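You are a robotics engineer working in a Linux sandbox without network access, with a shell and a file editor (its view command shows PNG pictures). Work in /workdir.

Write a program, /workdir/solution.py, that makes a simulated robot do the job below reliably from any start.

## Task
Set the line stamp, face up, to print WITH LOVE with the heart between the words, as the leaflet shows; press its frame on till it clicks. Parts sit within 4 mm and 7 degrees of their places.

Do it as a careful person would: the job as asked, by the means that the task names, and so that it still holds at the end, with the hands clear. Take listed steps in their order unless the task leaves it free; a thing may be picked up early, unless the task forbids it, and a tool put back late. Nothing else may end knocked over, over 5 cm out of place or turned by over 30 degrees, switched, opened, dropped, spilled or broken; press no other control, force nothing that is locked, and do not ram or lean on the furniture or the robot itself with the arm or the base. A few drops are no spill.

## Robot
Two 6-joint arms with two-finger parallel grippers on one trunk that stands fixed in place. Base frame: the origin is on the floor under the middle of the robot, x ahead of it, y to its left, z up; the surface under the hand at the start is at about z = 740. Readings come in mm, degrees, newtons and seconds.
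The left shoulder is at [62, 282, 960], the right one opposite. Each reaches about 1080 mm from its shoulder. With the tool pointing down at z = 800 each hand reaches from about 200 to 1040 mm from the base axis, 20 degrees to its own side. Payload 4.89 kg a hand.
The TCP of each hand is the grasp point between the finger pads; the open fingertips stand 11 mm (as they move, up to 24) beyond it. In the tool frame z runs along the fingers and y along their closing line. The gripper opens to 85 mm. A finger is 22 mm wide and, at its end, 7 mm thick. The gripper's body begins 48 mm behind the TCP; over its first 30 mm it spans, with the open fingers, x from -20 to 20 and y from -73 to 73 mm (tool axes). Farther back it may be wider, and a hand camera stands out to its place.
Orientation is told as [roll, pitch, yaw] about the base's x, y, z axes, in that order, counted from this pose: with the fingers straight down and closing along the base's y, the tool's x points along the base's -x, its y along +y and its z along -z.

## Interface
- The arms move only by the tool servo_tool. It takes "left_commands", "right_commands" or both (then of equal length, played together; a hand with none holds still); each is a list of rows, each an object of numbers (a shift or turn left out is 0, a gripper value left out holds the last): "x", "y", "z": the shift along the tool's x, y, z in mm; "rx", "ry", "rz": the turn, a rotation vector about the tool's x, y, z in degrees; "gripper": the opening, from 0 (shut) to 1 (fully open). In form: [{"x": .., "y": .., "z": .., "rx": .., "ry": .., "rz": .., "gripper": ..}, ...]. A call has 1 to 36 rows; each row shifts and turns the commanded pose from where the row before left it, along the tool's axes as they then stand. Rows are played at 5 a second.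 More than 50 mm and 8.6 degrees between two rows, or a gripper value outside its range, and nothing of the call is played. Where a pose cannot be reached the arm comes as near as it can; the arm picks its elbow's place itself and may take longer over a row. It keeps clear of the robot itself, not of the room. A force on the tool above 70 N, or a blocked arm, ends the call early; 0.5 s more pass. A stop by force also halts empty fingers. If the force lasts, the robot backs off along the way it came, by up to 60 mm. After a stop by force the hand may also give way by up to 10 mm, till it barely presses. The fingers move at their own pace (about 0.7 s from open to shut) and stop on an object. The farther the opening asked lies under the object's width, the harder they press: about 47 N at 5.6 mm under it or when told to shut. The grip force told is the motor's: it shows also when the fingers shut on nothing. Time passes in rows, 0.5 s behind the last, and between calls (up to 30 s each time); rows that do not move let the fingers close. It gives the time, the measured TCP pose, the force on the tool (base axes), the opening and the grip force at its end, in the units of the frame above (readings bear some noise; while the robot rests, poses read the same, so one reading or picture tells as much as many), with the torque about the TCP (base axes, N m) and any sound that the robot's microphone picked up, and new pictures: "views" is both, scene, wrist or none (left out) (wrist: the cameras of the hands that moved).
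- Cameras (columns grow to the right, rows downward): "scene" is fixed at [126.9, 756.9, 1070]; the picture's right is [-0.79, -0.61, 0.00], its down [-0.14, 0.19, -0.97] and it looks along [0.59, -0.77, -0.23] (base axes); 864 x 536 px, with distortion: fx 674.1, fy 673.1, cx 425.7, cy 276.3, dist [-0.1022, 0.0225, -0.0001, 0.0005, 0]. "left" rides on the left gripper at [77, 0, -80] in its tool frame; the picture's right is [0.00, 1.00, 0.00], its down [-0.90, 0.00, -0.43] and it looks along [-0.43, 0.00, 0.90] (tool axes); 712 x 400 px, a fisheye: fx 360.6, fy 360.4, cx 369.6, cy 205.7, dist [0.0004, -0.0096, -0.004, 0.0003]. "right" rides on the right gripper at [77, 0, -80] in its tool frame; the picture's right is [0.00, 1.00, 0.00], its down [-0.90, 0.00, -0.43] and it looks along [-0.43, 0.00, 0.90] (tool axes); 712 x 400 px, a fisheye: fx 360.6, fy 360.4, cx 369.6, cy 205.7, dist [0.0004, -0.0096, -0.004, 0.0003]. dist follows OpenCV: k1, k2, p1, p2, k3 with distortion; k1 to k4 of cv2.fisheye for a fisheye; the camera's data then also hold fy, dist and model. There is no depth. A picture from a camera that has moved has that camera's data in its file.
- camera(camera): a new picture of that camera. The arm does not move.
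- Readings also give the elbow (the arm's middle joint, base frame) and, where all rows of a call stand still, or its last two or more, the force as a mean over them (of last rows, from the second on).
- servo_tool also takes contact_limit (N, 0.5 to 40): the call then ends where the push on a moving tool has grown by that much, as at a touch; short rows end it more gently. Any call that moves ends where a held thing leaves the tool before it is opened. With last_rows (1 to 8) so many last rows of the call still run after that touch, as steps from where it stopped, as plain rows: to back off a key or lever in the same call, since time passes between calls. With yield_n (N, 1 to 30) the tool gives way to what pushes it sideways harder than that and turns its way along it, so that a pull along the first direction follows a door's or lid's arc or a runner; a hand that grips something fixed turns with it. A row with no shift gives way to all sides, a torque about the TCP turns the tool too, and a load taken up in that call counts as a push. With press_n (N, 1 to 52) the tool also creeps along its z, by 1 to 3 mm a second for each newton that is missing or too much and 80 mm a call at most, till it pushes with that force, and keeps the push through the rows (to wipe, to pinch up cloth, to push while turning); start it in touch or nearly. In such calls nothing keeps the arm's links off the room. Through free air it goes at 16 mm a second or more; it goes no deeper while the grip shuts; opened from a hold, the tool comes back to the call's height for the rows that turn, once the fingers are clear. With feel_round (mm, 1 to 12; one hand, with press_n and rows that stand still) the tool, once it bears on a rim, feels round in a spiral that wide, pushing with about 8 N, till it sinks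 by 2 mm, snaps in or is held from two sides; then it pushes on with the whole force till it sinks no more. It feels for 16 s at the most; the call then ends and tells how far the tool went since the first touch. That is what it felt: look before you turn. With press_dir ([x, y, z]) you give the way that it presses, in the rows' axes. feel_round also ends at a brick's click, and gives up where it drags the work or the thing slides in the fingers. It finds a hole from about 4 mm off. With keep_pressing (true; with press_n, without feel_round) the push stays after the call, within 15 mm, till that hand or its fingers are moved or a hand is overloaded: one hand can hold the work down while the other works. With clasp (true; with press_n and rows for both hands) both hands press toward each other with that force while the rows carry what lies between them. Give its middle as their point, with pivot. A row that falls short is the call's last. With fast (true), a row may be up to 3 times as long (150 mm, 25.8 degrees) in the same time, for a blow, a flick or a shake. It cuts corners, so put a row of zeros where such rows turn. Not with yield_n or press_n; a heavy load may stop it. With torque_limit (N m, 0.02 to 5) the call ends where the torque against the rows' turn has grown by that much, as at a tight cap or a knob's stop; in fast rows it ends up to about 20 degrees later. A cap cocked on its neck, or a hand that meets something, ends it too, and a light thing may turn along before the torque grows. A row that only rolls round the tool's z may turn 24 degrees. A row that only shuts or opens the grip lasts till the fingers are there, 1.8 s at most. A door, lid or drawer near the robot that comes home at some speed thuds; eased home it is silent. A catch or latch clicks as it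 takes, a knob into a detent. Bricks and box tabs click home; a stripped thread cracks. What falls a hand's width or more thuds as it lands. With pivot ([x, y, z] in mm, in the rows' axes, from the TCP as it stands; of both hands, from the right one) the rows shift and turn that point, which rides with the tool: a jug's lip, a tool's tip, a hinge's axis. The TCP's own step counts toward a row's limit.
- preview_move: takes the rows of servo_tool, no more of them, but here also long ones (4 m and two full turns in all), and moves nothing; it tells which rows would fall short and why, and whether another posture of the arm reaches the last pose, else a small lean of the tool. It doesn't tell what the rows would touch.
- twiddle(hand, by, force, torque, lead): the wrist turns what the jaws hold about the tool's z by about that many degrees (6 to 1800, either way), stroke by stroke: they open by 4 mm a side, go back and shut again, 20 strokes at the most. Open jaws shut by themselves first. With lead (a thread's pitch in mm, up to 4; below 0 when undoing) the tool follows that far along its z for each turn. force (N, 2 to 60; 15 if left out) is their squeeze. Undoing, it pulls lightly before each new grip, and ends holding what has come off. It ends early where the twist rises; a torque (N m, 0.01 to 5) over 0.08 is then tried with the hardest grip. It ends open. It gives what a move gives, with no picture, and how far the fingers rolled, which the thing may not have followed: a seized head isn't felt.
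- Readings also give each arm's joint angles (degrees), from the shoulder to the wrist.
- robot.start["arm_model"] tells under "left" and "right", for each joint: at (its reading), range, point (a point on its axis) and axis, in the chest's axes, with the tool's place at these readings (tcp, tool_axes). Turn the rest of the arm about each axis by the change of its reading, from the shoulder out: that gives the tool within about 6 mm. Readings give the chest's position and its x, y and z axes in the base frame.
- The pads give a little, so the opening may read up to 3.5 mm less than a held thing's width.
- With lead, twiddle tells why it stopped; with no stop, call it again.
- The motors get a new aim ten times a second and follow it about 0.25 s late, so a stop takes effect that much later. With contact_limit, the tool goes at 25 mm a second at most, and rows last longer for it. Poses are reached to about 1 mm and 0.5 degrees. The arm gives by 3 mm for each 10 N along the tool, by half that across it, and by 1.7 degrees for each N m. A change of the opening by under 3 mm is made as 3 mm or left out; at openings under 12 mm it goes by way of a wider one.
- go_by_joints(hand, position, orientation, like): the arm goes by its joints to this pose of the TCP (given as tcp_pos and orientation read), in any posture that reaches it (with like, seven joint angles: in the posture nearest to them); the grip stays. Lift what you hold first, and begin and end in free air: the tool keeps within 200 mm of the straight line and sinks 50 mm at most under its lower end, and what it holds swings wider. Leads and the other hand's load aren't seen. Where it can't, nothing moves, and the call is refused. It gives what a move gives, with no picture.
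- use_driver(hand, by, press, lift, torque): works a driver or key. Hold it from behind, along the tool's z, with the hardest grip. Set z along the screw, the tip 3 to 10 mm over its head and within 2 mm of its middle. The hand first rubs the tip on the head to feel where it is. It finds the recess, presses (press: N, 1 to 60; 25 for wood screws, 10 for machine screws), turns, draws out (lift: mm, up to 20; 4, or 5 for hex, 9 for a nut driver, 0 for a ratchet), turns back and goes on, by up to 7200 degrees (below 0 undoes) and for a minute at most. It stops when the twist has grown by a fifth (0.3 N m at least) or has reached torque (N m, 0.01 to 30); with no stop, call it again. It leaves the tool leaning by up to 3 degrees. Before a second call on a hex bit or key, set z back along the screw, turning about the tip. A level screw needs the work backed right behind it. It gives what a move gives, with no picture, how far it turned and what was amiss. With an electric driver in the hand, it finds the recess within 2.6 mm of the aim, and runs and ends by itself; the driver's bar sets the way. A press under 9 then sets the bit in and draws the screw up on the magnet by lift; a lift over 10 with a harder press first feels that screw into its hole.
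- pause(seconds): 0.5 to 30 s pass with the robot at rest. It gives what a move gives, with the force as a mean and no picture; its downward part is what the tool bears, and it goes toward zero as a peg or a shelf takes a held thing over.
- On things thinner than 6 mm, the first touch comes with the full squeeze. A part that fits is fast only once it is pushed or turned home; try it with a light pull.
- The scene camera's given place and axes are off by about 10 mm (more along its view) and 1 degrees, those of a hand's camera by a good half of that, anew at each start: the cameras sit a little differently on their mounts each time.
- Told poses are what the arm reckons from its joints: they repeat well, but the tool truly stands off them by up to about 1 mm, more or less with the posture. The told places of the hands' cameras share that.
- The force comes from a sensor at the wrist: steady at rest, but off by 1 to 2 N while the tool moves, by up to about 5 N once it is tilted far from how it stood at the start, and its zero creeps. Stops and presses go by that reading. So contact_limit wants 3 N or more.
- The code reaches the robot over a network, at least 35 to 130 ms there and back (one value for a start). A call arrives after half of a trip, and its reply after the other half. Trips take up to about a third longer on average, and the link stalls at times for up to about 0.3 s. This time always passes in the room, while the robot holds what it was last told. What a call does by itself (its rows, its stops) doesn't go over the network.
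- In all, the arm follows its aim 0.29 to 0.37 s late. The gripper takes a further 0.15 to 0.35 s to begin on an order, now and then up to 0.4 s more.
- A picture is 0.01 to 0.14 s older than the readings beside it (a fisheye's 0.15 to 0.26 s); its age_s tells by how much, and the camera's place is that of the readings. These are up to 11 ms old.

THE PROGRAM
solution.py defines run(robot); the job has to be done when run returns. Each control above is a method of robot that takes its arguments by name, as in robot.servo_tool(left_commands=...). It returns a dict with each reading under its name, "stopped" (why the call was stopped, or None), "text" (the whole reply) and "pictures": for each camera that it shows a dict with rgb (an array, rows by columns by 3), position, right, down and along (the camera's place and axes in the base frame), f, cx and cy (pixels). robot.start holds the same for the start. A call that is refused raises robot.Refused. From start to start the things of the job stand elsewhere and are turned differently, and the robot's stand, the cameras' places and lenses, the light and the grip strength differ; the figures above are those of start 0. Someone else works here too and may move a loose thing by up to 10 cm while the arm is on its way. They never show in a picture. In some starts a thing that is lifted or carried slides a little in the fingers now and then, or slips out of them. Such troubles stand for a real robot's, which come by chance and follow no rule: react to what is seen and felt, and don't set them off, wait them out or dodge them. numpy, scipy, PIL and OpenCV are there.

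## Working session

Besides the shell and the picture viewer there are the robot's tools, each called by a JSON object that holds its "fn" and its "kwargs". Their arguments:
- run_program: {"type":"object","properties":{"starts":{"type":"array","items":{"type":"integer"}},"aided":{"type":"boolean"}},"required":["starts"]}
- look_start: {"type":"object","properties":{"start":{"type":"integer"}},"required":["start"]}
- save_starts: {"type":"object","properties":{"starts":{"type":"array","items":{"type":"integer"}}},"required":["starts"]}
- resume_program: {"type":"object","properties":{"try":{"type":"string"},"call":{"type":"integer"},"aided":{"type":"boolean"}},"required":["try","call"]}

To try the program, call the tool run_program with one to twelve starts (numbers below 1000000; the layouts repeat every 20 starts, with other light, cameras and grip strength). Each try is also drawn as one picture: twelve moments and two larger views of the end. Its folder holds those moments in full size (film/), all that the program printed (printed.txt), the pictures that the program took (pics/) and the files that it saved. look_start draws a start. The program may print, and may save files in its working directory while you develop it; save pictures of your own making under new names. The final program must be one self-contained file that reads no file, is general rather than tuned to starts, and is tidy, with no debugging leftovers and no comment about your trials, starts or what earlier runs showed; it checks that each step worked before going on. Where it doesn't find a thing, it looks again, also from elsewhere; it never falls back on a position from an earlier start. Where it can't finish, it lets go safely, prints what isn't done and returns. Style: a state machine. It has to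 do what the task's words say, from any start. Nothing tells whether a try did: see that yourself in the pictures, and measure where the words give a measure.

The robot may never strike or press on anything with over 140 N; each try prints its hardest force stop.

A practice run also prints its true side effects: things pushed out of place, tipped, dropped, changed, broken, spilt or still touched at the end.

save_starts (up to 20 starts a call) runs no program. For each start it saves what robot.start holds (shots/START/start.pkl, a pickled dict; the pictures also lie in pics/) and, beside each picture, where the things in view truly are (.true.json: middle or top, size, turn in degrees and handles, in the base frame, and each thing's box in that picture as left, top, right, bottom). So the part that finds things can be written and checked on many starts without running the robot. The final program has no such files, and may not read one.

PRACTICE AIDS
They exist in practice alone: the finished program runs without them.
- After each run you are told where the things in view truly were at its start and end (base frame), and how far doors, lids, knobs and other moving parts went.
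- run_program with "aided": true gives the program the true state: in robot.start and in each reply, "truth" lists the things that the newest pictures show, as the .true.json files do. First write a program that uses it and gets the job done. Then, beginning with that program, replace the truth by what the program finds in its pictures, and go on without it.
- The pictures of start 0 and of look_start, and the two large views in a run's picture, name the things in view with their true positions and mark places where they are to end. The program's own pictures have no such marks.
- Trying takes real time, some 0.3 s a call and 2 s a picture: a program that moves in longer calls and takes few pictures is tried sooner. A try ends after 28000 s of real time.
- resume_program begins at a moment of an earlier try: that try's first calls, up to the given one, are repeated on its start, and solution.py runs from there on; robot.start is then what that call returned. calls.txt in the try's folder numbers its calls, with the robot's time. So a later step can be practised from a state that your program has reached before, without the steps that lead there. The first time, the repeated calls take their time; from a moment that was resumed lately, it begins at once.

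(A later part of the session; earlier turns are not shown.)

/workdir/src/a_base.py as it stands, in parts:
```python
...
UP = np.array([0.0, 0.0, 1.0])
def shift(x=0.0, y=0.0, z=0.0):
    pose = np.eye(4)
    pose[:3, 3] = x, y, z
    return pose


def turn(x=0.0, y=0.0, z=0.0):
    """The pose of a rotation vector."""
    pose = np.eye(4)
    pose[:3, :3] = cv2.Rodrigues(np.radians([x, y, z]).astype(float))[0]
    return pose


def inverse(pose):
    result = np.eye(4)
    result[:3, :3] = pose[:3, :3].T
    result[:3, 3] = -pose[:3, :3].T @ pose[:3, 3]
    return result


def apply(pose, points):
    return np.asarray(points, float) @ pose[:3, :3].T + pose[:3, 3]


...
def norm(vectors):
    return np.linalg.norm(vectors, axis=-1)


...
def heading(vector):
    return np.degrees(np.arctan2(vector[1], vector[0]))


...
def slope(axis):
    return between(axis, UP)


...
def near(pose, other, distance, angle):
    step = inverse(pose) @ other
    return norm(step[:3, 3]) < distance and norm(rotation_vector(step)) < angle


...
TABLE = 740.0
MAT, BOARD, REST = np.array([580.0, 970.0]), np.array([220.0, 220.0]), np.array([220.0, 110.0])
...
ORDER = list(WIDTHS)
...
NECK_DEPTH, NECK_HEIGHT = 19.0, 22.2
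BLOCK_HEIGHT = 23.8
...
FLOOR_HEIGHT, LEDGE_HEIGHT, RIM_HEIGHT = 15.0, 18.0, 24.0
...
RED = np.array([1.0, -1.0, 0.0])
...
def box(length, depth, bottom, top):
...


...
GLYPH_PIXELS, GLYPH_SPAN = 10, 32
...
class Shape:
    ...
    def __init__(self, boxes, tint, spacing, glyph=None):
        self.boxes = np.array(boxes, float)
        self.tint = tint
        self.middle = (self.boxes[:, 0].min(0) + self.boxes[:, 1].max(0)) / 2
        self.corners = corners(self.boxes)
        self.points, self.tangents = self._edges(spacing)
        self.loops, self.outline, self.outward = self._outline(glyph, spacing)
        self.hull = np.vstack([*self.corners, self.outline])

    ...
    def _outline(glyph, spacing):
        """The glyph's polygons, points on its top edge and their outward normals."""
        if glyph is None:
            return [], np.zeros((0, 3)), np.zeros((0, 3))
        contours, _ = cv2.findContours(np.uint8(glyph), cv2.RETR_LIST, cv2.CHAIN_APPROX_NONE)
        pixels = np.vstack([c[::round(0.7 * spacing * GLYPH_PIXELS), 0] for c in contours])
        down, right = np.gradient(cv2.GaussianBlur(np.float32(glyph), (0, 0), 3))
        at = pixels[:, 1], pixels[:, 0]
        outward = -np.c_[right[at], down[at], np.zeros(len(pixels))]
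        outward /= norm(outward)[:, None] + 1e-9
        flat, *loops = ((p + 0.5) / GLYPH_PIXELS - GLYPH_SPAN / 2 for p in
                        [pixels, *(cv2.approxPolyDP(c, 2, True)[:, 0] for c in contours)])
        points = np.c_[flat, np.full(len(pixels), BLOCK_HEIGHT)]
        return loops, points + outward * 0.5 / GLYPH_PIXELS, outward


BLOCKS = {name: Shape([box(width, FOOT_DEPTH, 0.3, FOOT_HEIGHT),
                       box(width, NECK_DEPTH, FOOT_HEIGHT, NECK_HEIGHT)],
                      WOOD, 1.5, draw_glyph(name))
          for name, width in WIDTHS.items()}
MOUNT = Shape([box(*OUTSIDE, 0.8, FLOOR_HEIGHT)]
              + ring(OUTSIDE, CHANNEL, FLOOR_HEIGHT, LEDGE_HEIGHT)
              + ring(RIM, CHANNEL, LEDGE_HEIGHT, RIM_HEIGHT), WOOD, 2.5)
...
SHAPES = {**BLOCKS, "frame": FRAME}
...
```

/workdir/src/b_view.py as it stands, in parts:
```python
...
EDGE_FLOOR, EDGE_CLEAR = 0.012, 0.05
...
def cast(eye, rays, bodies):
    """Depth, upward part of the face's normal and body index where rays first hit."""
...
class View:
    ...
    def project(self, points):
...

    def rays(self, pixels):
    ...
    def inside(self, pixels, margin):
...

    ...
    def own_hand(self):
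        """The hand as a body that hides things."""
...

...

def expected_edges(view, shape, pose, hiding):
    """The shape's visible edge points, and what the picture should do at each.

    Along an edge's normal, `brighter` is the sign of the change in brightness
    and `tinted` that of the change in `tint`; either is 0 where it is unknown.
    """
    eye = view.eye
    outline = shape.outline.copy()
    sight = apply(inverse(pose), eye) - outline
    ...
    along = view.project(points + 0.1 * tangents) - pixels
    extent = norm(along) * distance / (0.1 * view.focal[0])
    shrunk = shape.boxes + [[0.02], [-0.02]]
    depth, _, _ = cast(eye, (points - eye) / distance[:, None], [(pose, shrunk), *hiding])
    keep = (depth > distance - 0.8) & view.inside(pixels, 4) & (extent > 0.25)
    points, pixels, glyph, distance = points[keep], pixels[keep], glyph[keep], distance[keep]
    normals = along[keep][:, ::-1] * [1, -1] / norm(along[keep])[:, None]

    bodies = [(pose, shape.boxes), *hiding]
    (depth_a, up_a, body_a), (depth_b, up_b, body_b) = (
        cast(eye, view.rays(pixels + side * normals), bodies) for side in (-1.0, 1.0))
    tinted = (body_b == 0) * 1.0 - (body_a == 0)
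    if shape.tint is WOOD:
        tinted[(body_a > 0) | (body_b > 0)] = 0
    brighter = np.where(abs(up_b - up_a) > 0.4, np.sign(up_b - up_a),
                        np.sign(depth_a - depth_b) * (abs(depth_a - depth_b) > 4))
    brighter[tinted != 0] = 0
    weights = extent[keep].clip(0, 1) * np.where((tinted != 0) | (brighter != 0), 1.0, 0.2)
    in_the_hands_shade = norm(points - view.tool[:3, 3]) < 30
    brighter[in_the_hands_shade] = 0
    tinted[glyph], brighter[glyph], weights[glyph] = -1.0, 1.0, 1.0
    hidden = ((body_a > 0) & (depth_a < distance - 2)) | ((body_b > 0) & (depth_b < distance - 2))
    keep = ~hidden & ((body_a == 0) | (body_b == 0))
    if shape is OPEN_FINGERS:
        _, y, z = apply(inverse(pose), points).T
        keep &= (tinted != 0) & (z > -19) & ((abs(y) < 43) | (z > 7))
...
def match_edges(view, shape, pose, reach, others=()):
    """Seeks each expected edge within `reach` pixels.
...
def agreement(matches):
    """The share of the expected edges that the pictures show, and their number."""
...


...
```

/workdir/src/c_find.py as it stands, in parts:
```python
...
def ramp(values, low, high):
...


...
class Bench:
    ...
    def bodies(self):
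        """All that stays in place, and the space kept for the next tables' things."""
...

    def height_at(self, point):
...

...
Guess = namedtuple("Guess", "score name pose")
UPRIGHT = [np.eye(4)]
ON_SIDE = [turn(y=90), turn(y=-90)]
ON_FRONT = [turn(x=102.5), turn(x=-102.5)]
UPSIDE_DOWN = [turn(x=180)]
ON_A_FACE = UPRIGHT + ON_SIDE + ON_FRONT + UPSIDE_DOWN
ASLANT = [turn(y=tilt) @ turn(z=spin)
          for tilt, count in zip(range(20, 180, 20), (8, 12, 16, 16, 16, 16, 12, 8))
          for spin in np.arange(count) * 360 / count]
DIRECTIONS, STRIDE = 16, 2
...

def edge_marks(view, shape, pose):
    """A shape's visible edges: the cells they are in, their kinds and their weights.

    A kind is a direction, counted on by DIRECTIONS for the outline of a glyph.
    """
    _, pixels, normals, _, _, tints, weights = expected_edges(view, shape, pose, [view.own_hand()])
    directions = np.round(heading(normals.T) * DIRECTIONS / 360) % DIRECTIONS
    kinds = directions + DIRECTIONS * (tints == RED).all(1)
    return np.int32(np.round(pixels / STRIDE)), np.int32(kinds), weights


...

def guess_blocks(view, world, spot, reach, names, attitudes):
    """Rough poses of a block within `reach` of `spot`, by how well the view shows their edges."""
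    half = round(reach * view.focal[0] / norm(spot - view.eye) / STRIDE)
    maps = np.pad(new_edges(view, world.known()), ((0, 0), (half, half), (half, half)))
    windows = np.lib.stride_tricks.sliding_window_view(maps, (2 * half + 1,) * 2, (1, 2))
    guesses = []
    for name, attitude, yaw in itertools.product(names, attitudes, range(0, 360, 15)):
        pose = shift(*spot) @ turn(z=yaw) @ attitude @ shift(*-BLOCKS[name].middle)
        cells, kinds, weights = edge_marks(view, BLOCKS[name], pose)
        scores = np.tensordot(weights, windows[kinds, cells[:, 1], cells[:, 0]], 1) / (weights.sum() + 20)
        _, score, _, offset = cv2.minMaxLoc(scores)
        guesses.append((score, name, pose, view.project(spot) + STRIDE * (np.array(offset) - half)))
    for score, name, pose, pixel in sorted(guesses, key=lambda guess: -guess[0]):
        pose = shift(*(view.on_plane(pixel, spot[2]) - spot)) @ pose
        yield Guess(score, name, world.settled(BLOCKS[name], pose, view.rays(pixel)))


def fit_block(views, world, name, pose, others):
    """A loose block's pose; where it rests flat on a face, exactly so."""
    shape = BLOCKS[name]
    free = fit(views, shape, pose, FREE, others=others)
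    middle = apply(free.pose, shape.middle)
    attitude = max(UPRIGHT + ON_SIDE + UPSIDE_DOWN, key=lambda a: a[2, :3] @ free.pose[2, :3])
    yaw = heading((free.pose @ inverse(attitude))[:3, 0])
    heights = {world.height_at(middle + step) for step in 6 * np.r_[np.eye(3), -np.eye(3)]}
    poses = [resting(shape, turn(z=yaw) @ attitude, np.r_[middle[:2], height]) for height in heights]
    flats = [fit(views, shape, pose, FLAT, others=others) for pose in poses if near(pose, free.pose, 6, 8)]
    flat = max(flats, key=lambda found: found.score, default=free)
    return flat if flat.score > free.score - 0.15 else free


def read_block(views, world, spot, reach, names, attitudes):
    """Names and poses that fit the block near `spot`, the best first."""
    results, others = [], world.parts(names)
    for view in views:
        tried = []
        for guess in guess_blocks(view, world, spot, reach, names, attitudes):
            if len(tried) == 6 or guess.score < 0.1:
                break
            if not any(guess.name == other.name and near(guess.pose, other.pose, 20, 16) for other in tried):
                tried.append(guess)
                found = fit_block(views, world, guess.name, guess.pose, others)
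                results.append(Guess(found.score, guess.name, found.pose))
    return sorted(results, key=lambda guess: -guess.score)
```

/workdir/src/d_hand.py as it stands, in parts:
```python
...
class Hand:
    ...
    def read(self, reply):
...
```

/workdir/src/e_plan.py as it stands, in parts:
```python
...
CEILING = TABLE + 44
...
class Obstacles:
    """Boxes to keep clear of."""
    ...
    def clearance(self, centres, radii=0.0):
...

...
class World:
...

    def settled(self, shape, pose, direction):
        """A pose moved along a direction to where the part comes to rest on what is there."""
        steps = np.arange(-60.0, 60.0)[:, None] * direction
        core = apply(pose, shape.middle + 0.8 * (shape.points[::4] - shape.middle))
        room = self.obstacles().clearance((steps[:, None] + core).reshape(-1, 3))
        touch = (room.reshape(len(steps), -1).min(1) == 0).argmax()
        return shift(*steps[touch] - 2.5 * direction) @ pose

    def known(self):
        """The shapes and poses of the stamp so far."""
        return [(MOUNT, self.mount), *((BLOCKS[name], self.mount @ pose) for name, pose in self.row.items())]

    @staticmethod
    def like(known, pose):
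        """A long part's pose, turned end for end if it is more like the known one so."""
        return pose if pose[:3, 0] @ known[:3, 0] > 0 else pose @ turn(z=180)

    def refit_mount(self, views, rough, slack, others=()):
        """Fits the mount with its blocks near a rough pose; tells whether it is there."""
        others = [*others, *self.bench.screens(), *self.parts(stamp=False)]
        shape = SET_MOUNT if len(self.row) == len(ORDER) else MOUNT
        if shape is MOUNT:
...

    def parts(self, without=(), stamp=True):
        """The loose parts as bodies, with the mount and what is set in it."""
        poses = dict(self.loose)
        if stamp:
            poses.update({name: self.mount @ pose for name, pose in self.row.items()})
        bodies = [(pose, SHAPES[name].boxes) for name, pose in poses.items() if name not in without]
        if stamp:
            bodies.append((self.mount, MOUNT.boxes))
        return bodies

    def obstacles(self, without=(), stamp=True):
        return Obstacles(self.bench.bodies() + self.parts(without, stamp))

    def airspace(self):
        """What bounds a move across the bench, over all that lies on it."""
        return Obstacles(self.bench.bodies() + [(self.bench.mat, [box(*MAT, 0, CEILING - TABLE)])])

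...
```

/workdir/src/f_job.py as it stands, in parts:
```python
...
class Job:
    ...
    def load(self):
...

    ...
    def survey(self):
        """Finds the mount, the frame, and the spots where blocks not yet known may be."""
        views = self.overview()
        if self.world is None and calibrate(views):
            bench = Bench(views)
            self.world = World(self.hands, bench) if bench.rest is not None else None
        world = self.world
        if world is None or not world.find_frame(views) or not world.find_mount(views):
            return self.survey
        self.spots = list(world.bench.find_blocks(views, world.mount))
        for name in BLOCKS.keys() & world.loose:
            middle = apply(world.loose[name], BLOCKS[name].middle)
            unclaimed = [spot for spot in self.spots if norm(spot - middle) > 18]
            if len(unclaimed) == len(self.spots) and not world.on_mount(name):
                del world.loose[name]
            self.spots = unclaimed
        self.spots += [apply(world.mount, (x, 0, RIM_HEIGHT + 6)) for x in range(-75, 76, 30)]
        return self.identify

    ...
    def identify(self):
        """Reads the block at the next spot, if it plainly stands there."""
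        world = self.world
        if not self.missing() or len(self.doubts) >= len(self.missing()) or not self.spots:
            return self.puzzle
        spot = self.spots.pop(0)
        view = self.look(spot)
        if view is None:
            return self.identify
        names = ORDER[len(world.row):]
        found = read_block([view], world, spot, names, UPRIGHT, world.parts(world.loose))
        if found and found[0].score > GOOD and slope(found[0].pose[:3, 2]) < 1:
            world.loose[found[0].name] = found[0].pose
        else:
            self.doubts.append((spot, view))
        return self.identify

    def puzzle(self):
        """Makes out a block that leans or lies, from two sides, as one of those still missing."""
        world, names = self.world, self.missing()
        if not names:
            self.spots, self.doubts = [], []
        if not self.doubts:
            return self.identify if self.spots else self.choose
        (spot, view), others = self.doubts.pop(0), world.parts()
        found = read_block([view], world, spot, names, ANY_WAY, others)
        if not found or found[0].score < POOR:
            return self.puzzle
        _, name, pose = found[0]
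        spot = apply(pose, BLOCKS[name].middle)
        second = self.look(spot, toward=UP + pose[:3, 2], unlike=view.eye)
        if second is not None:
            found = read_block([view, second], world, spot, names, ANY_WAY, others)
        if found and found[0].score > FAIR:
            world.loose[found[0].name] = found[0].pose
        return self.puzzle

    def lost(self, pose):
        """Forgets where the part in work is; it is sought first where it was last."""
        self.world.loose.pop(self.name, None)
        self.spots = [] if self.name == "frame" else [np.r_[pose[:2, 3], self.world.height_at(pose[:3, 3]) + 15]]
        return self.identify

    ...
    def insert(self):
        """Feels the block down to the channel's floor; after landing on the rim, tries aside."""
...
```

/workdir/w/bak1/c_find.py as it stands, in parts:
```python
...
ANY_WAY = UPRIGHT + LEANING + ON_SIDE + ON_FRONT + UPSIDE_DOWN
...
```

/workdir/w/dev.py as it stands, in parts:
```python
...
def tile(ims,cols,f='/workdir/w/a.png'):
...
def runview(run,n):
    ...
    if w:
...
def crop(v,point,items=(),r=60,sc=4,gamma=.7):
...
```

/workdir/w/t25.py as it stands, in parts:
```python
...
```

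View /workdir/w/a.png

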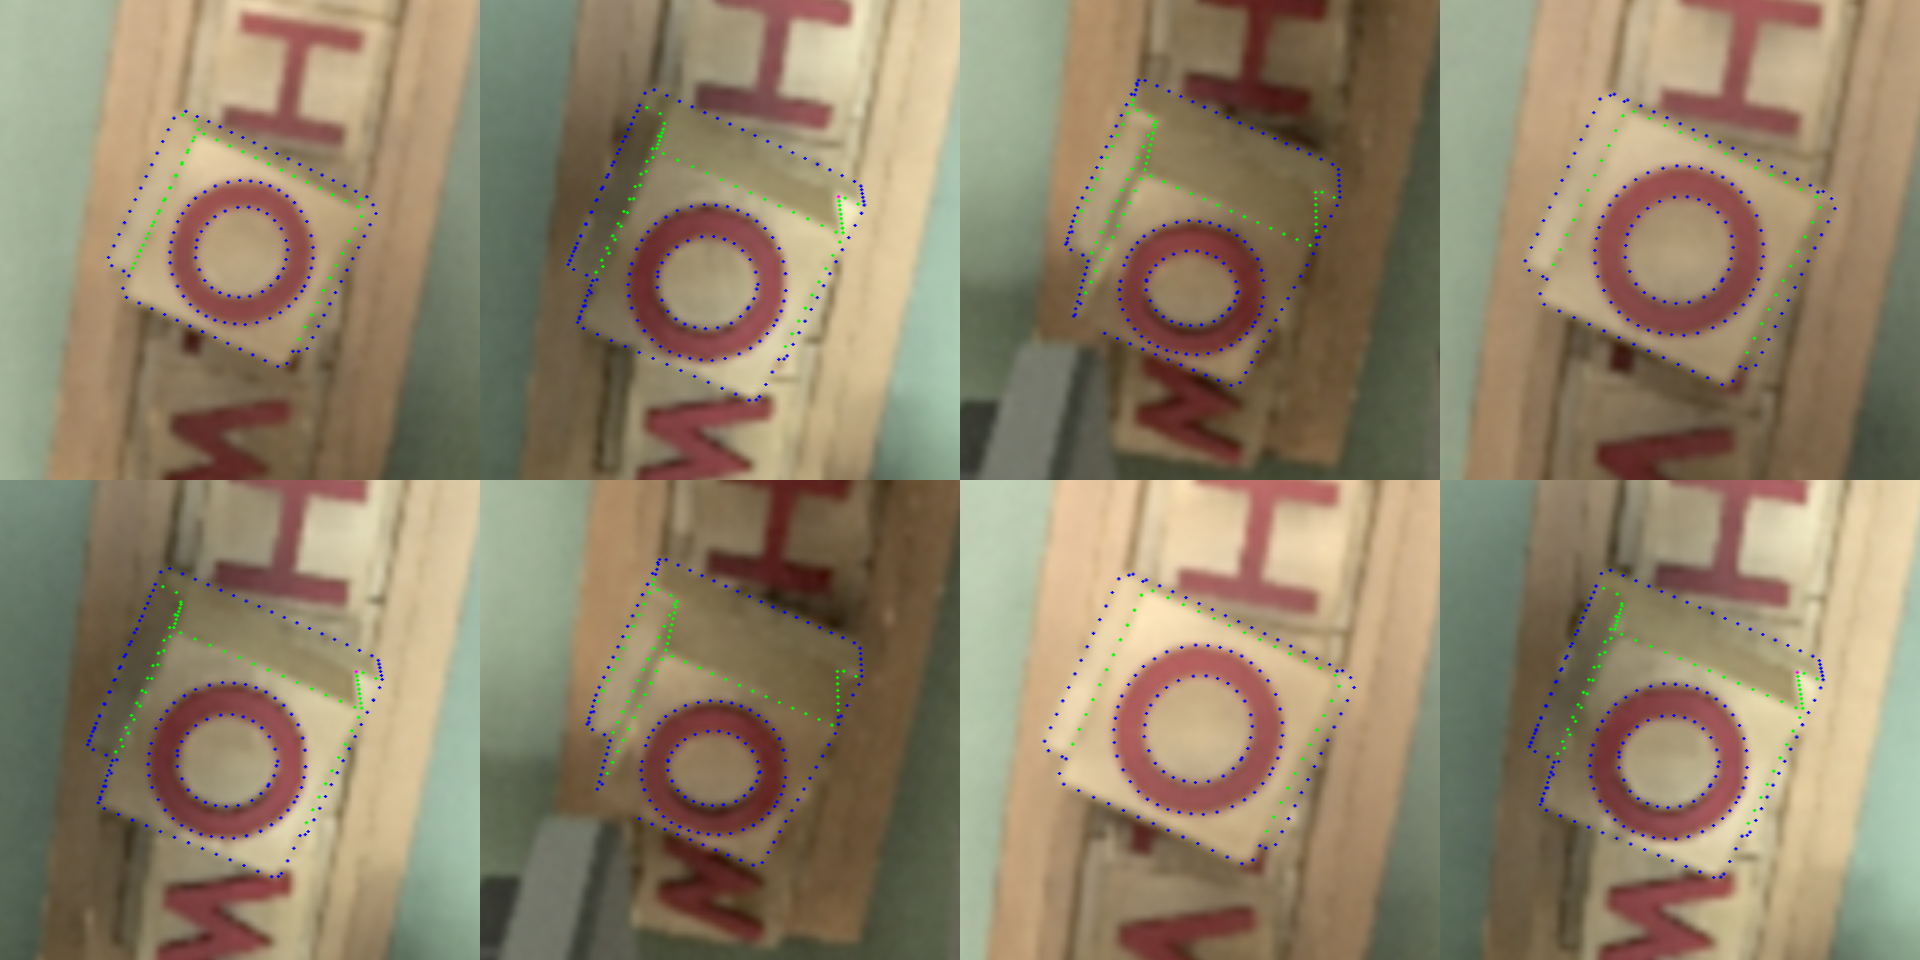

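```bash
cd /workdir; export OMP_NUM_THREADS=1; python - <<'E'
p='src/b_view.py'; s=open(p).read()
a=s.index("def expected_edges("); b=s.index("    bodies = [(pose, shape.boxes), *hiding]")
s=s[:a]+'''def visible_edges(view, shape, pose, hiding):
    """A shape's edge points in view: their places, pixels, normals and weights,
    and which of them outline a glyph."""
    eye = view.eye
    outline = shape.outline.copy()
    sight = apply(inverse(pose), eye) - outline
    outline[(sight * shape.outward).sum(1) > 0, 2] -= BLOCK_HEIGHT - NECK_HEIGHT - 0.1
    points = apply(pose, np.vstack([shape.points, outline]))
    tangents = np.vstack([shape.tangents, np.cross(shape.outward, UP)]) @ pose[:3, :3].T
    glyph = np.arange(len(points)) >= len(shape.points)
    distance, pixels = norm(points - eye), view.project(points)
    along = view.project(points + 0.1 * tangents) - pixels
    extent = norm(along) * distance / (0.1 * view.focal[0])
    shrunk = shape.boxes + [[0.02], [-0.02]]
    depth, _, _ = cast(eye, (points - eye) / distance[:, None], [(pose, shrunk), *hiding])
    keep = (depth > distance - 0.8) & view.inside(pixels, 4) & (extent > 0.25)
    normals = along[keep][:, ::-1] * [1, -1] / norm(along[keep])[:, None]
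    return points[keep], pixels[keep], normals, extent[keep].clip(0, 1), glyph[keep]


def expected_edges(view, shape, pose, hiding):
    """The shape's visible edge points, and what the picture should do at each.

    Along an edge's normal, `brighter` is the sign of the change in brightness
    and `tinted` that of the change in `tint`; either is 0 where it is unknown.
    """
    points, pixels, normals, weights, glyph = visible_edges(view, shape, pose, hiding)
    eye, distance = view.eye, norm(points - view.eye)
'''+s[b:]
s=s.replace("    weights = extent[keep].clip(0, 1) * np.where((tinted != 0) | (brighter != 0), 1.0, 0.2)","    weights *= np.where((tinted != 0) | (brighter != 0), 1.0, 0.2)")
open(p,'w').write(s)

p='src/c_find.py'; s=open(p).read()
a=s.index("def edge_marks("); b=s.index("def guess_blocks(")
s=s[:a]+'''def edge_marks(view, shape, pose, hiding=()):
    """A shape's visible edges: their kinds, the rows and columns of their cells, their weights.

    A kind is a direction, counted on by DIRECTIONS for the outline of a glyph.
    """
    _, pixels, normals, weights, glyph = visible_edges(view, shape, pose, hiding)
    directions = np.round(heading(normals.T) * DIRECTIONS / 360) % DIRECTIONS
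    columns, rows = np.int32(np.round(pixels.T / STRIDE))
    return np.int32(directions + DIRECTIONS * glyph), rows, columns, weights


def new_edges(view, known):
    """For each kind of edge, how well each cell shows one that no known thing explains."""
    colours = np.log(view.image + 15)
    dx, dy = (cv2.Sobel(colours, -1, *order) / 8 for order in ((1, 0), (0, 1)))
    steep = np.sqrt((dx ** 2 + dy ** 2).mean(2)) + 1e-6
    clear = ramp(steep, EDGE_FLOOR, EDGE_CLEAR) * ramp(steep / cv2.blur(steep, (7, 7)), 0.8, 1.3)
    plain, glyph = [], []
    for angle in np.arange(DIRECTIONS) * 2 * np.pi / DIRECTIONS:
        across = np.float32(dx * np.cos(angle) + dy * np.sin(angle))
        plain.append(clear * ((across ** 2).mean(2) / steep ** 2) ** 4)
        glyph.append(plain[-1] * ramp(-across @ RED, 0.0, 0.06))
    maps = np.array([cv2.blur(m, (3, 3))[::STRIDE, ::STRIDE] for m in plain + glyph])

    explained = np.zeros((2, DIRECTIONS, *maps.shape[1:]), np.uint8)
    for shape, pose in known:
        hiding = [(where, other.boxes) for other, where in known if other is not shape]
        kinds, rows, columns, _ = edge_marks(view, shape, pose, hiding)
        for aside, flip in itertools.product((-1, 0, 1), (0, DIRECTIONS // 2)):
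            explained[0, (kinds + aside + flip) % DIRECTIONS, rows, columns] = 1
            explained[kinds // DIRECTIONS, (kinds + aside) % DIRECTIONS, rows, columns] = 1
    pixels = STRIDE * np.indices(maps.shape[1:])[::-1].reshape(2, -1).T
    _, _, body = cast(view.eye, view.rays(pixels), [view.own_hand()])
    free = cv2.erode(np.float32(body < 0).reshape(maps.shape[1:]), np.ones((3, 3)))
    maps *= [free * (1 - 0.8 * cv2.dilate(m, np.ones((3, 3)))) for m in np.vstack(explained)]
    return np.array([cv2.GaussianBlur(cv2.dilate(m, np.ones((2, 2))), (0, 0), 0.7) for m in maps])


'''+s[b:]
s=s.replace('''        cells, kinds, weights = edge_marks(view, BLOCKS[name], pose)
        scores = np.tensordot(weights, windows[kinds, cells[:, 1], cells[:, 0]], 1) / (weights.sum() + 20)''','''        kinds, rows, columns, weights = edge_marks(view, BLOCKS[name], pose)
        scores = np.tensordot(np.float32(weights), windows[kinds, rows, columns], 1) / (weights.sum() + 20)''')
open(p,'w').write(s)
E
python w/t25.py; sed -i 's/770 if kind==.mount. else 755/c[2]+rng.uniform(-6,6)/' w/t24.py;  python w/t24.py mount 3 1
```

```text
187 identify [(0.32, 0, array([-0.,  1., -3.])), (0.32, 0, array([-0.,  1., -3.])), (0.32, 0, array([-0.,  1., -3.])), (0.32, 0, array([-0.,  1., -3.]))] [(0.69, 0), (0.68, 0), (0.62, 0)] true 0.65
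200 identify [(0.31, 0, array([ 1., -0., -2.])), (0.31, 0, array([ 1., -0., -2.])), (0.31, 0, array([ 1., -0., -2.])), (0.31, 0, array([ 1., -0., -2.]))] [(0.57, 0), (0.57, 0), (0.53, 0)] true 0.58
231 identify [(0.27, 0, array([ 1.,  0., -2.])), (0.26, 0, array([ 1.,  0., -2.])), (0.26, 0, array([ 1.,  0., -2.])), (0.26, 0, array([ 1.,  0., -2.]))] [(0.57, 0), (0.56, 0), (0.56, 0)] true 0.60
233 identify [(0.34, 0, array([-1.,  1., -3.])), (0.34, 0, array([-1.,  1., -3.])), (0.33, 0, array([-1.,  1., -3.])), (0.33, 0, array([-1.,  1., -3.]))] [(0.68, 0), (0.68, 0), (0.55, 0)] true 0.65
248 identify [(0.3, 0, array([ 0., -0., -2.])), (0.3, 0, array([ 1., -0., -2.])), (0.3, 0, array([ 0., -0., -2.])), (0.3, 0, array([ 0., -0., -2.]))] [(0.57, 0), (0.56, 0), (0.56, 0)] true 0.58
278 identify [(0.27, 0, array([ 1.,  0., -3.])), (0.27, 0, array([ 1.,  0., -3.])), (0.27, 0, array([ 1.,  0., -3.])), (0.27, 0, array([ 1.,  0., -3.]))] [(0.58, 0), (0.57, 0), (0.57, 0)] true 0.60
280 identify [(0.34, 0, array([-1.,  1., -3.])), (0.34, 0, array([-1.,  1., -3.])), (0.34, 0, array([-1.,  1., -3.])), (0.34, 0, array([-1.,  0., -3.]))] [(0.7, 0), (0.69, 0), (0.56, 0)] true 0.68
295 identify [(0.3, 0, array([ 0., -0., -2.])), (0.3, 0, array([ 0., -0., -2.])), (0.3, 0, array([ 0., -0., -2.])), (0.3, 0, array([ 1., -0., -2.]))] [(0.62, 0), (0.62, 0), (0.62, 0)] true 0.62
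021_start4 41 I BAD [('I', 0.62, 147), ('I', 0.58, 27), ('I', 0.56, 26), ('I', 0.55, 80)] [ 4.1 -2.6 -6.8] tilt 26 dyaw 2 2.8s
021_start4 52 I OK  [('I', 0.61, 26), ('I', 0.61, 27), ('I', 0.6, 27), ('I', 0.56, 19)] [-0.2  0.2  1.3] tilt 26 dyaw 0 2.8s
021_start4 68 I OK  [('I', 0.63, 26), ('I', 0.62, 26), ('I', 0.62, 26), ('I', 0.54, 89)] [ 0.8  0.1 -0.2] tilt 26 dyaw -180 2.8s
021_start4 84 I OK  [('I', 0.58, 27), ('I', 0.58, 27), ('I', 0.51, 162), ('I', 0.51, 165)] [-0.3  0.3  2.4] tilt 26 dyaw 1 2.6s
021_start4 100 I BAD [('I', 0.64, 91), ('I', 0.61, 27), ('I', 0.61, 27), ('I', 0.54, 14)] [-1.4 -0.2 -3.2] tilt 26 dyaw -179 2.6s
021_start4 116 I BAD [('I', 0.58, 95), ('I', 0.58, 95), ('I', 0.57, 14), ('I', 0.57, 26)] [-0.4 -1.2 -3.1] tilt 26 dyaw -179 2.6s
021_start4 132 I OK  [('I', 0.6, 26), ('I', 0.6, 26), ('I', 0.59, 26), ('I', 0.58, 138)] [-0.1  0.1  1.7] tilt 26 dyaw -179 2.6s
021_start4 147 I OK  [('I', 0.56, 27), ('I', 0.56, 27), ('I', 0.55, 27), ('I', 0.54, 26)] [ 0.1  0.3 -0.2] tilt 26 dyaw -0 2.6s
021_start4 164 I BAD [('I', 0.57, 88), ('I', 0.57, 46), ('I', 0.56, 26), ('I', 0.56, 27)] [-1.3 -0.8 -5.1] tilt 26 dyaw -180 2.7s
021_start4 179 I OK  [('I', 0.58, 26), ('I', 0.57, 26), ('I', 0.31, 165), ('I', 0.31, 165)] [0.  0.2 0.8] tilt 26 dyaw -180 2.6s
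021_start4 195 I OK  [('I', 0.57, 26), ('I', 0.56, 26), ('I', 0.54, 14), ('I', 0.52, 14)] [0.8 0.2 0.1] tilt 26 dyaw -180 2.6s
021_start4 212 I OK  [('I', 0.6, 26), ('I', 0.6, 26), ('I', 0.51, 91), ('I', 0.51, 91)] [0.7 0.3 0.5] tilt 26 dyaw 0 2.6s
021_start4 228 I OK  [('I', 0.52, 26), ('I', 0.52, 16), ('I', 0.52, 26), ('I', 0.32, 164)] [0.3 0.3 2.2] tilt 26 dyaw -179 2.6s
021_start4 243 I OK  [('I', 0.57, 26), ('I', 0.56, 26), ('I', 0.55, 26), ('I', 0.55, 26)] [0.  0.2 0.6] tilt 26 dyaw -179 2.6s
021_start4 259 I OK  [('I', 0.62, 26), ('I', 0.62, 26), ('I', 0.57, 15), ('I', 0.52, 88)] [0.8 0.  1. ] tilt 26 dyaw -0 2.6s
021_start6 200 O OK  [('O', 0.57, 0), ('O', 0.47, 18), ('O', 0.47, 18), ('O', 0.46, 10)] [ 1.2 -1.1 -2.1] tilt 0 dyaw -180 3.2s
021_start6 232 O BAD [('O', 0.43, 40), ('O', 0.41, 25), ('O', 0.4, 12), ('O', 0.39, 12)] [6.9 0.8 1.8] tilt 0 dyaw 40 3.4s
021_start6 248 O OK  [('O', 0.57, 0), ('O', 0.57, 0), ('O', 0.48, 33), ('O', 0.48, 33)] [ 0.9 -1.2 -2.1] tilt 0 dyaw -180 3.3s
021_start6 279 O OK  [('O', 0.49, 0), ('O', 0.49, 0), ('O', 0.48, 0), ('O', 0.45, 0)] [ 0.3 -0.3 -2.1] tilt 0 dyaw -0 3.4s
021_start6 295 O OK  [('O', 0.62, 0), ('O', 0.62, 0), ('O', 0.5, 15), ('O', 0.48, 24)] [ 1.  -1.1 -2.1] tilt 0 dyaw -179 3.4s
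021_start6 311 O OK  [('O', 0.6, 0), ('O', 0.6, 0), ('O', 0.6, 0), ('O', 0.6, 0)] [ 1.  -1.2 -2.1] tilt 0 dyaw 1 3.3s
bad 5 of 21 mean score 0.5773029474039222 2.9 s each
```

```bash
cd /workdir; export OMP_NUM_THREADS=1; python - <<'E'
p='src/c_find.py'; s=open(p).read()
s=s.replace("ON_FRONT = [turn(x=102.5), turn(x=-102.5)]","ON_FRONT = [turn(x=103.5), turn(x=-103.5)]")
s=s.replace("attitude = max(UPRIGHT + ON_SIDE + UPSIDE_DOWN, key","attitude = max(ON_A_FACE, key")
s=s.replace("new_edges(view, world.known())","new_edges(view, world.known(names))")
s=s.replace('''                found = fit_block(views, world, guess.name, guess.pose, others)
                results.append(Guess(found.score, guess.name, found.pose))
''','''                pose, score, _ = fit_block(views, world, guess.name, guess.pose, others)
                if near(pose, world.settled(guess.name, pose, -UP), 10, 1):
                    results.append(Guess(score, guess.name, pose))
''')
s=s.replace("world.settled(BLOCKS[name], pose, view.rays(pixel))","world.settled(name, pose, view.rays(pixel))")
open(p,'w').write(s)
p='src/e_plan.py'; s=open(p).read()
a=s.index("    def settled("); b=s.index("    @staticmethod\n    def like(")
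s=s[:a]+'''    def settled(self, name, pose, direction):
        """A block's pose, moved along a direction to where it rests on what is there."""
        shape, steps = BLOCKS[name], np.arange(-60.0, 60.0)[:, None] * direction
        core = apply(pose, shape.middle + 0.8 * (shape.points[::4] - shape.middle))
        room = self.obstacles([name]).clearance((steps[:, None] + core).reshape(-1, 3))
        touch = (room.reshape(len(steps), -1).min(1) == 0).argmax()
        return shift(*steps[touch] - 2.5 * direction) @ pose

'''+s[b:]
a=s.index("    def parts("); b=s.index("    def obstacles(")
s=s[:a]+'''    def known(self, without=(), stamp=True):
        """The shapes and poses of the loose parts, and of the mount with what is set in it."""
        poses = dict(self.loose)
        if stamp:
            poses.update({name: self.mount @ pose for name, pose in self.row.items()})
        things = [(SHAPES[name], pose) for name, pose in poses.items() if name not in without]
        return [*things, (MOUNT, self.mount)] if stamp else things

    def parts(self, without=(), stamp=True):
        """The same as bodies."""
        return [(pose, shape.boxes) for shape, pose in self.known(without, stamp)]

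'''+s[b:]
s=s.replace('''        return Obstacles(self.bench.bodies() + [(self.bench.mat, [box(*MAT, 0, CEILING - TABLE)])])''','''        floor = self.bench.mat, [box(*MAT, 0, CEILING - TABLE)]
        return Obstacles([*self.bench.bodies(), *self.parts(stamp=False), floor])''')
open(p,'w').write(s)
p='src/f_job.py'; s=open(p).read()
s=s.replace("self.spots += [apply(world.mount, (x, 0, RIM_HEIGHT + 6)) for x in range(-75, 76, 30)]","self.spots += [world.spot_at(apply(world.mount, (x, 0, 0))) for x in range(-75, 76, 50)]")
s=s.replace("found = read_block([view], world, spot, names, UPRIGHT, world.parts(world.loose))","found = read_block([view], world, spot, 13, names, UPRIGHT)")
s=s.replace('''        (spot, view), others = self.doubts.pop(0), world.parts()
        found = read_block([view], world, spot, names, ANY_WAY, others)''','''        spot, view = self.doubts.pop(0)
        found = read_block([view], world, spot, 35, names, ON_A_FACE + ASLANT)''')
s=s.replace("found = read_block([view, second], world, spot, names, ANY_WAY, others)","found = read_block([view, second], world, spot, 10, names, ON_A_FACE + ASLANT)")
s=s.replace('''[np.r_[pose[:2, 3], self.world.height_at(pose[:3, 3]) + 15]]''','''[self.world.spot_at(pose[:3, 3])]''')
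open(p,'w').write(s)
p='src/e_plan.py'; s=open(p).read()
s=s.replace('''    def settled(''','''    def spot_at(self, point):
        """Where to look for a block that may lie at this point of the bench."""
        return np.r_[point[:2], self.height_at(point) + 15]

    def settled(''')
open(p,'w').write(s)
p='src/a_base.py'; s=open(p).read()
s=s.replace("self.loops, self.outline, self.outward = self._outline(glyph, spacing)","self.outline, self.outward = self._outline(glyph, spacing)")
s=s.replace('''        """The glyph's polygons, points on its top edge and their outward normals."""
        if glyph is None:
            return [], np.zeros((0, 3)), np.zeros((0, 3))''','''        """Points on the glyph's top edge and their outward normals."""
        if glyph is None:
            return np.zeros((0, 3)), np.zeros((0, 3))''')
s=s.replace('''        flat, *loops = ((p + 0.5) / GLYPH_PIXELS - GLYPH_SPAN / 2 for p in
                        [pixels, *(cv2.approxPolyDP(c, 2, True)[:, 0] for c in contours)])
''','''        flat = (pixels + 0.5) / GLYPH_PIXELS - GLYPH_SPAN / 2
''').replace("return loops, points + outward","return points + outward")
open(p,'w').write(s)
E
cat > w/t26.py <<'E'
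import sys; sys.path.insert(0,'/workdir/w')
from dev import *
cases=pickle.load(open('/workdir/w/cases.pkl','rb')); rng=np.random.default_rng(0); k0=int(sys.argv[1]); cnt=0
for a,b in zip(cases,cases[1:]):
    if not(b[5]=='puzzle' and a[0]==b[0]): continue
    prev=[c for c in cases if c[0]==b[0] and c[1]<b[1] and c[2]==b[2] and c[5]=='identify' and c[3]['centre']==b[3]['centre']]
    if not prev: continue
    cnt+=1
    if cnt%2!=k0: continue
    a=prev[-1]; H={}; va=runview(a[0],a[1]); vb=runview(b[0],b[1]); w=vb.world; t=b[3]; c=np.array(t['centre'],float); nm=b[2]; t0=time.time()
    names=[m for m in ORDER if m not in w.row and m not in w.loose]
    f=read_block([va],w,w.spot_at(c+rng.uniform(-15,15,3)),35,names,ON_A_FACE+ASLANT)
    if not f: print(a[:3],'NONE'); continue
    s1=f[0]; f=read_block([va,vb],w,apply(s1.pose,BLOCKS[s1.name].middle),10,names,ON_A_FACE+ASLANT)
    if not f: print(a[:3],'NONE2'); continue
    g=f[0]; e=apply(g.pose,[0,0,12])-c; ok=g.name==nm and norm(e)<3 and abs(slope(g.pose[:3,2])-t['tilt'])<5
    print(b[0],b[1],nm,names,b[4],'OK ' if ok else 'BAD','%.2f'%s1.score,[(q.name,round(float(q.score),2),round(slope(q.pose[:3,2]))) for q in f[:1]+[q for q in f if not near(q.pose,g.pose,5,10)][:2]],e.round(1),'tilt',t['tilt'],'%.1fs'%(time.time()-t0),flush=True)
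E
(python w/t26.py 0 > w/o1.txt 2>&1 &) ; python w/t26.py 1; sleep 15; cat w/o1.txt
```

```text
018_start0 18 T ['T'] other OK  0.73 [('T', 0.69, 18), ('T', 0.58, 18), ('T', 0.52, 168)] [-0.7  0.8 -2.3] tilt 18 8.3s
018_start3 18 T ['T', 'V'] other OK  0.69 [('T', 0.71, 20), ('T', 0.59, 20), ('T', 0.59, 20)] [-0.6 -1.   1.5] tilt 20 13.0s
018_start3 64 V ['V'] other OK  0.65 [('V', 0.72, 90), ('V', 0.6, 90), ('V', 0.53, 158)] [ 0.4 -0.3  0.5] tilt 90 8.8s
018_start3 100 E ['E'] other OK  0.84 [('E', 0.57, 90), ('E', 0.55, 90), ('E', 0.55, 90)] [-0.7 -1.1  0.5] tilt 90 9.2s
020_start10 40 H ['H'] other OK  0.73 [('H', 0.7, 90), ('H', 0.7, 90), ('H', 0.7, 90)] [-0.4  0.1 -0. ] tilt 90 9.0s
020_start12 62 O ['O'] other OK  0.67 [('O', 0.59, 90), ('O', 0.58, 90), ('O', 0.58, 90)] [ 0.1 -0.7  0.5] tilt 90 9.0s
021_start4 30 W ['W'] other OK  0.77 [('W', 0.62, 90), ('W', 0.49, 90), ('W', 0.47, 165)] [0.1 0.2 0. ] tilt 90 9.2s
021_start4 67 I ['I'] mount OK  0.59 [('I', 0.54, 27), ('I', 0.53, 26), ('I', 0.51, 39)] [ 0.4 -0.1  0.7] tilt 26 7.7s
021_start4 99 I ['I'] mount OK  0.54 [('I', 0.44, 25), ('I', 0.43, 25), ('I', 0.37, 162)] [ 0.5 -0.2  0.5] tilt 26 8.0s
021_start4 131 I ['I'] mount OK  0.62 [('I', 0.54, 26), ('I', 0.53, 26), ('I', 0.53, 26)] [-0.1 -0.3 -0.3] tilt 26 8.2s
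021_start4 163 I ['I'] mount OK  0.50 [('I', 0.45, 26), ('I', 0.45, 26), ('I', 0.45, 26)] [ 0.6 -0.1  0.3] tilt 26 8.5s
021_start4 194 I ['I'] mount OK  0.45 [('I', 0.53, 25), ('I', 0.53, 25), ('I', 0.48, 24)] [ 0.5 -0.2  0.7] tilt 26 8.1s
021_start4 227 I ['I'] mount OK  0.54 [('I', 0.55, 26), ('I', 0.54, 26), ('I', 0.54, 26)] [0.1 0.3 0. ] tilt 26 8.3s
021_start4 258 I ['I'] mount OK  0.51 [('I', 0.46, 26), ('I', 0.45, 27), ('I', 0.4, 28)] [ 0.5 -0.2  0.3] tilt 26 8.0s
021_start6 53 W ['W'] other BAD 0.76 [('W', 0.61, 179), ('W', 0.61, 179), ('W', 0.61, 90)] [-0.7 -0.  -1.4] tilt 90 10.5s
021_start6 79 I ['I'] other BAD 0.74 [('I', 0.63, 171), ('I', 0.63, 171), ('I', 0.6, 160)] [ 0.9 -3.3 -3.2] tilt 104 8.6s
021_start6 122 H ['H'] other OK  0.65 [('H', 0.67, 90), ('H', 0.66, 90), ('H', 0.66, 90)] [ 0.6 -0.9 -0. ] tilt 90 10.1s
021_start6 150 heart ['heart'] up OK  0.92 [('heart', 0.75, 180), ('heart', 0.75, 180), ('heart', 0.75, 180)] [ 0.1 -1.2 -0.2] tilt 180 9.7s
021_start6 176 L ['L'] other OK  0.78 [('L', 0.68, 90), ('L', 0.59, 90), ('L', 0.59, 90)] [ 0.6 -0.5 -0. ] tilt 90 9.0s
018_start1 18 O ['O'] other OK  0.90 [('O', 0.77, 14), ('O', 0.77, 14), ('O', 0.77, 14)] [-0.2  0.8  1.2] tilt 14 9.4s
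018_start3 19 V ['V'] other OK  0.76 [('V', 0.55, 90), ('V', 0.54, 90), ('V', 0.47, 81)] [ 0.5 -0.7  0.5] tilt 90 8.5s
018_start3 96 E ['E'] other OK  0.76 [('E', 0.59, 90), ('E', 0.58, 90), ('E', 0.57, 90)] [-0.  -0.9  0.5] tilt 90 9.3s
020_start10 18 H ['H'] other OK  0.53 [('H', 0.71, 90), ('H', 0.71, 90), ('H', 0.71, 90)] [-0.4 -0.3 -0. ] tilt 90 9.2s
020_start12 58 L ['L'] other OK  0.80 [('L', 0.62, 103), ('L', 0.61, 104), ('L', 0.61, 104)] [ 0.3 -0.5 -0.5] tilt 104 8.5s
020_start13 18 T ['T'] other OK  0.81 [('T', 0.69, 17), ('T', 0.57, 18), ('T', 0.42, 147)] [ 0.8 -0.3  0.5] tilt 18 8.1s
021_start4 51 I ['I'] mount BAD 0.56 [('I', 0.46, 128), ('I', 0.46, 26), ('I', 0.46, 26)] [ 3.1 -1.5 -4.8] tilt 26 7.9s
021_start4 83 I ['I'] mount OK  0.61 [('I', 0.54, 26), ('I', 0.54, 25), ('I', 0.54, 26)] [-0.1 -0.2 -0.2] tilt 26 7.8s
021_start4 115 I ['I'] mount BAD 0.65 [('I', 0.53, 108), ('I', 0.51, 103), ('I', 0.5, 21)] [ 2.2 -2.  -3.2] tilt 26 7.9s
021_start4 146 I ['I'] mount OK  0.51 [('I', 0.49, 26), ('I', 0.48, 26), ('I', 0.48, 26)] [ 0.2 -0.  -0.6] tilt 26 8.3s
021_start4 178 I ['I'] mount OK  0.60 [('I', 0.51, 26), ('I', 0.51, 26), ('I', 0.51, 26)] [ 0.1  0.  -0. ] tilt 26 8.2s
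021_start4 211 I ['I'] mount OK  0.52 [('I', 0.42, 25), ('I', 0.42, 25), ('I', 0.41, 25)] [ 1.1 -0.  -0.4] tilt 26 8.0s
021_start4 242 I ['I'] mount OK  0.61 [('I', 0.51, 26), ('I', 0.51, 25), ('I', 0.51, 25)] [-0.  -0.1 -0.4] tilt 26 8.5s
021_start6 49 W ['W'] up BAD 0.83 [('W', 0.73, 169), ('W', 0.68, 169), ('W', 0.63, 180)] [ 1.5 -1.7 -1.4] tilt 180 10.1s
021_start6 75 I ['I'] other OK  0.77 [('I', 0.58, 104), ('I', 0.57, 104), ('I', 0.57, 104)] [ 0.3 -0.5  0.6] tilt 104 9.4s
021_start6 101 T ['T'] other BAD 0.73 [('T', 0.6, 170), ('T', 0.6, 170), ('T', 0.56, 116)] [ 0.9 -1.  -0.9] tilt 104 9.2s
021_start6 144 heart ['heart'] other BAD 0.73 [('heart', 0.64, 170), ('heart', 0.64, 170), ('heart', 0.54, 104)] [ 1.2 -0.1 -1.5] tilt 104 9.6s
021_start6 154 heart ['heart'] other OK  0.85 [('heart', 0.77, 90), ('heart', 0.53, 90), ('heart', 0.53, 90)] [-1.  -0.5 -1.3] tilt 90 9.4s
```

```bash
cd /workdir; export OMP_NUM_THREADS=1; cat > w/t27.py <<'E'
import sys; sys.path.insert(0,'/workdir/w')
from dev import *
import dev
cases=pickle.load(open('/workdir/w/cases.pkl','rb')); ims=[]
for r,na,nb in [('021_start6',52,53),('021_start6',78,79),('021_start6',100,101),('021_start6',143,144),('021_start4',114,115)]:
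    b=[c for c in cases if c[:2]==(r,nb)][0]; t=b[3]; c=np.array(t['centre'],float); nm=b[2]
    va=runview(r,na); vb=runview(r,nb); w=vb.world
    f=read_block([va,vb],w,c,10,[nm],ON_A_FACE+ASLANT)
    good=[q for q in f if abs(slope(q.pose[:3,2])-t['tilt'])<8][:1]; bad=[q for q in f if abs(slope(q.pose[:3,2])-t['tilt'])>20][:1]
    for q in good+bad:
        sc=[agreement([match_edges(v,BLOCKS[nm],q.pose,2,w.parts())]) for v in (va,vb)]
        print(r,nb,nm,round(slope(q.pose[:3,2])),'%.2f'%q.score,np.round(sc,2).tolist())
        ims+=[crop(v,c,[(BLOCKS[nm],q.pose)],45,4) for v in (va,vb)]
    while len(ims)%4: ims.append(ims[-1]*0)
tile(ims,4)
E
python w/t27.py
```

```text
021_start6 53 W 90 0.61 [[0.41, 83.84], [0.7, 189.35]]
021_start6 53 W 179 0.61 [[0.61, 80.91], [0.6, 91.0]]
021_start6 79 I 104 0.60 [[0.55, 81.5], [0.63, 121.91]]
021_start6 79 I 171 0.63 [[0.57, 79.69], [0.69, 70.63]]
021_start6 101 T 104 0.55 [[0.58, 80.89], [0.53, 139.8]]
021_start6 101 T 170 0.60 [[0.6, 84.79], [0.6, 81.75]]
021_start6 144 heart 104 0.54 [[0.4, 87.19], [0.62, 142.85]]
021_start6 144 heart 170 0.64 [[0.69, 89.92], [0.6, 115.31]]
021_start4 115 I 26 0.50 [[0.53, 160.76], [0.46, 93.16]]
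021_start4 115 I 108 0.53 [[0.44, 80.26], [0.66, 55.79]]
```

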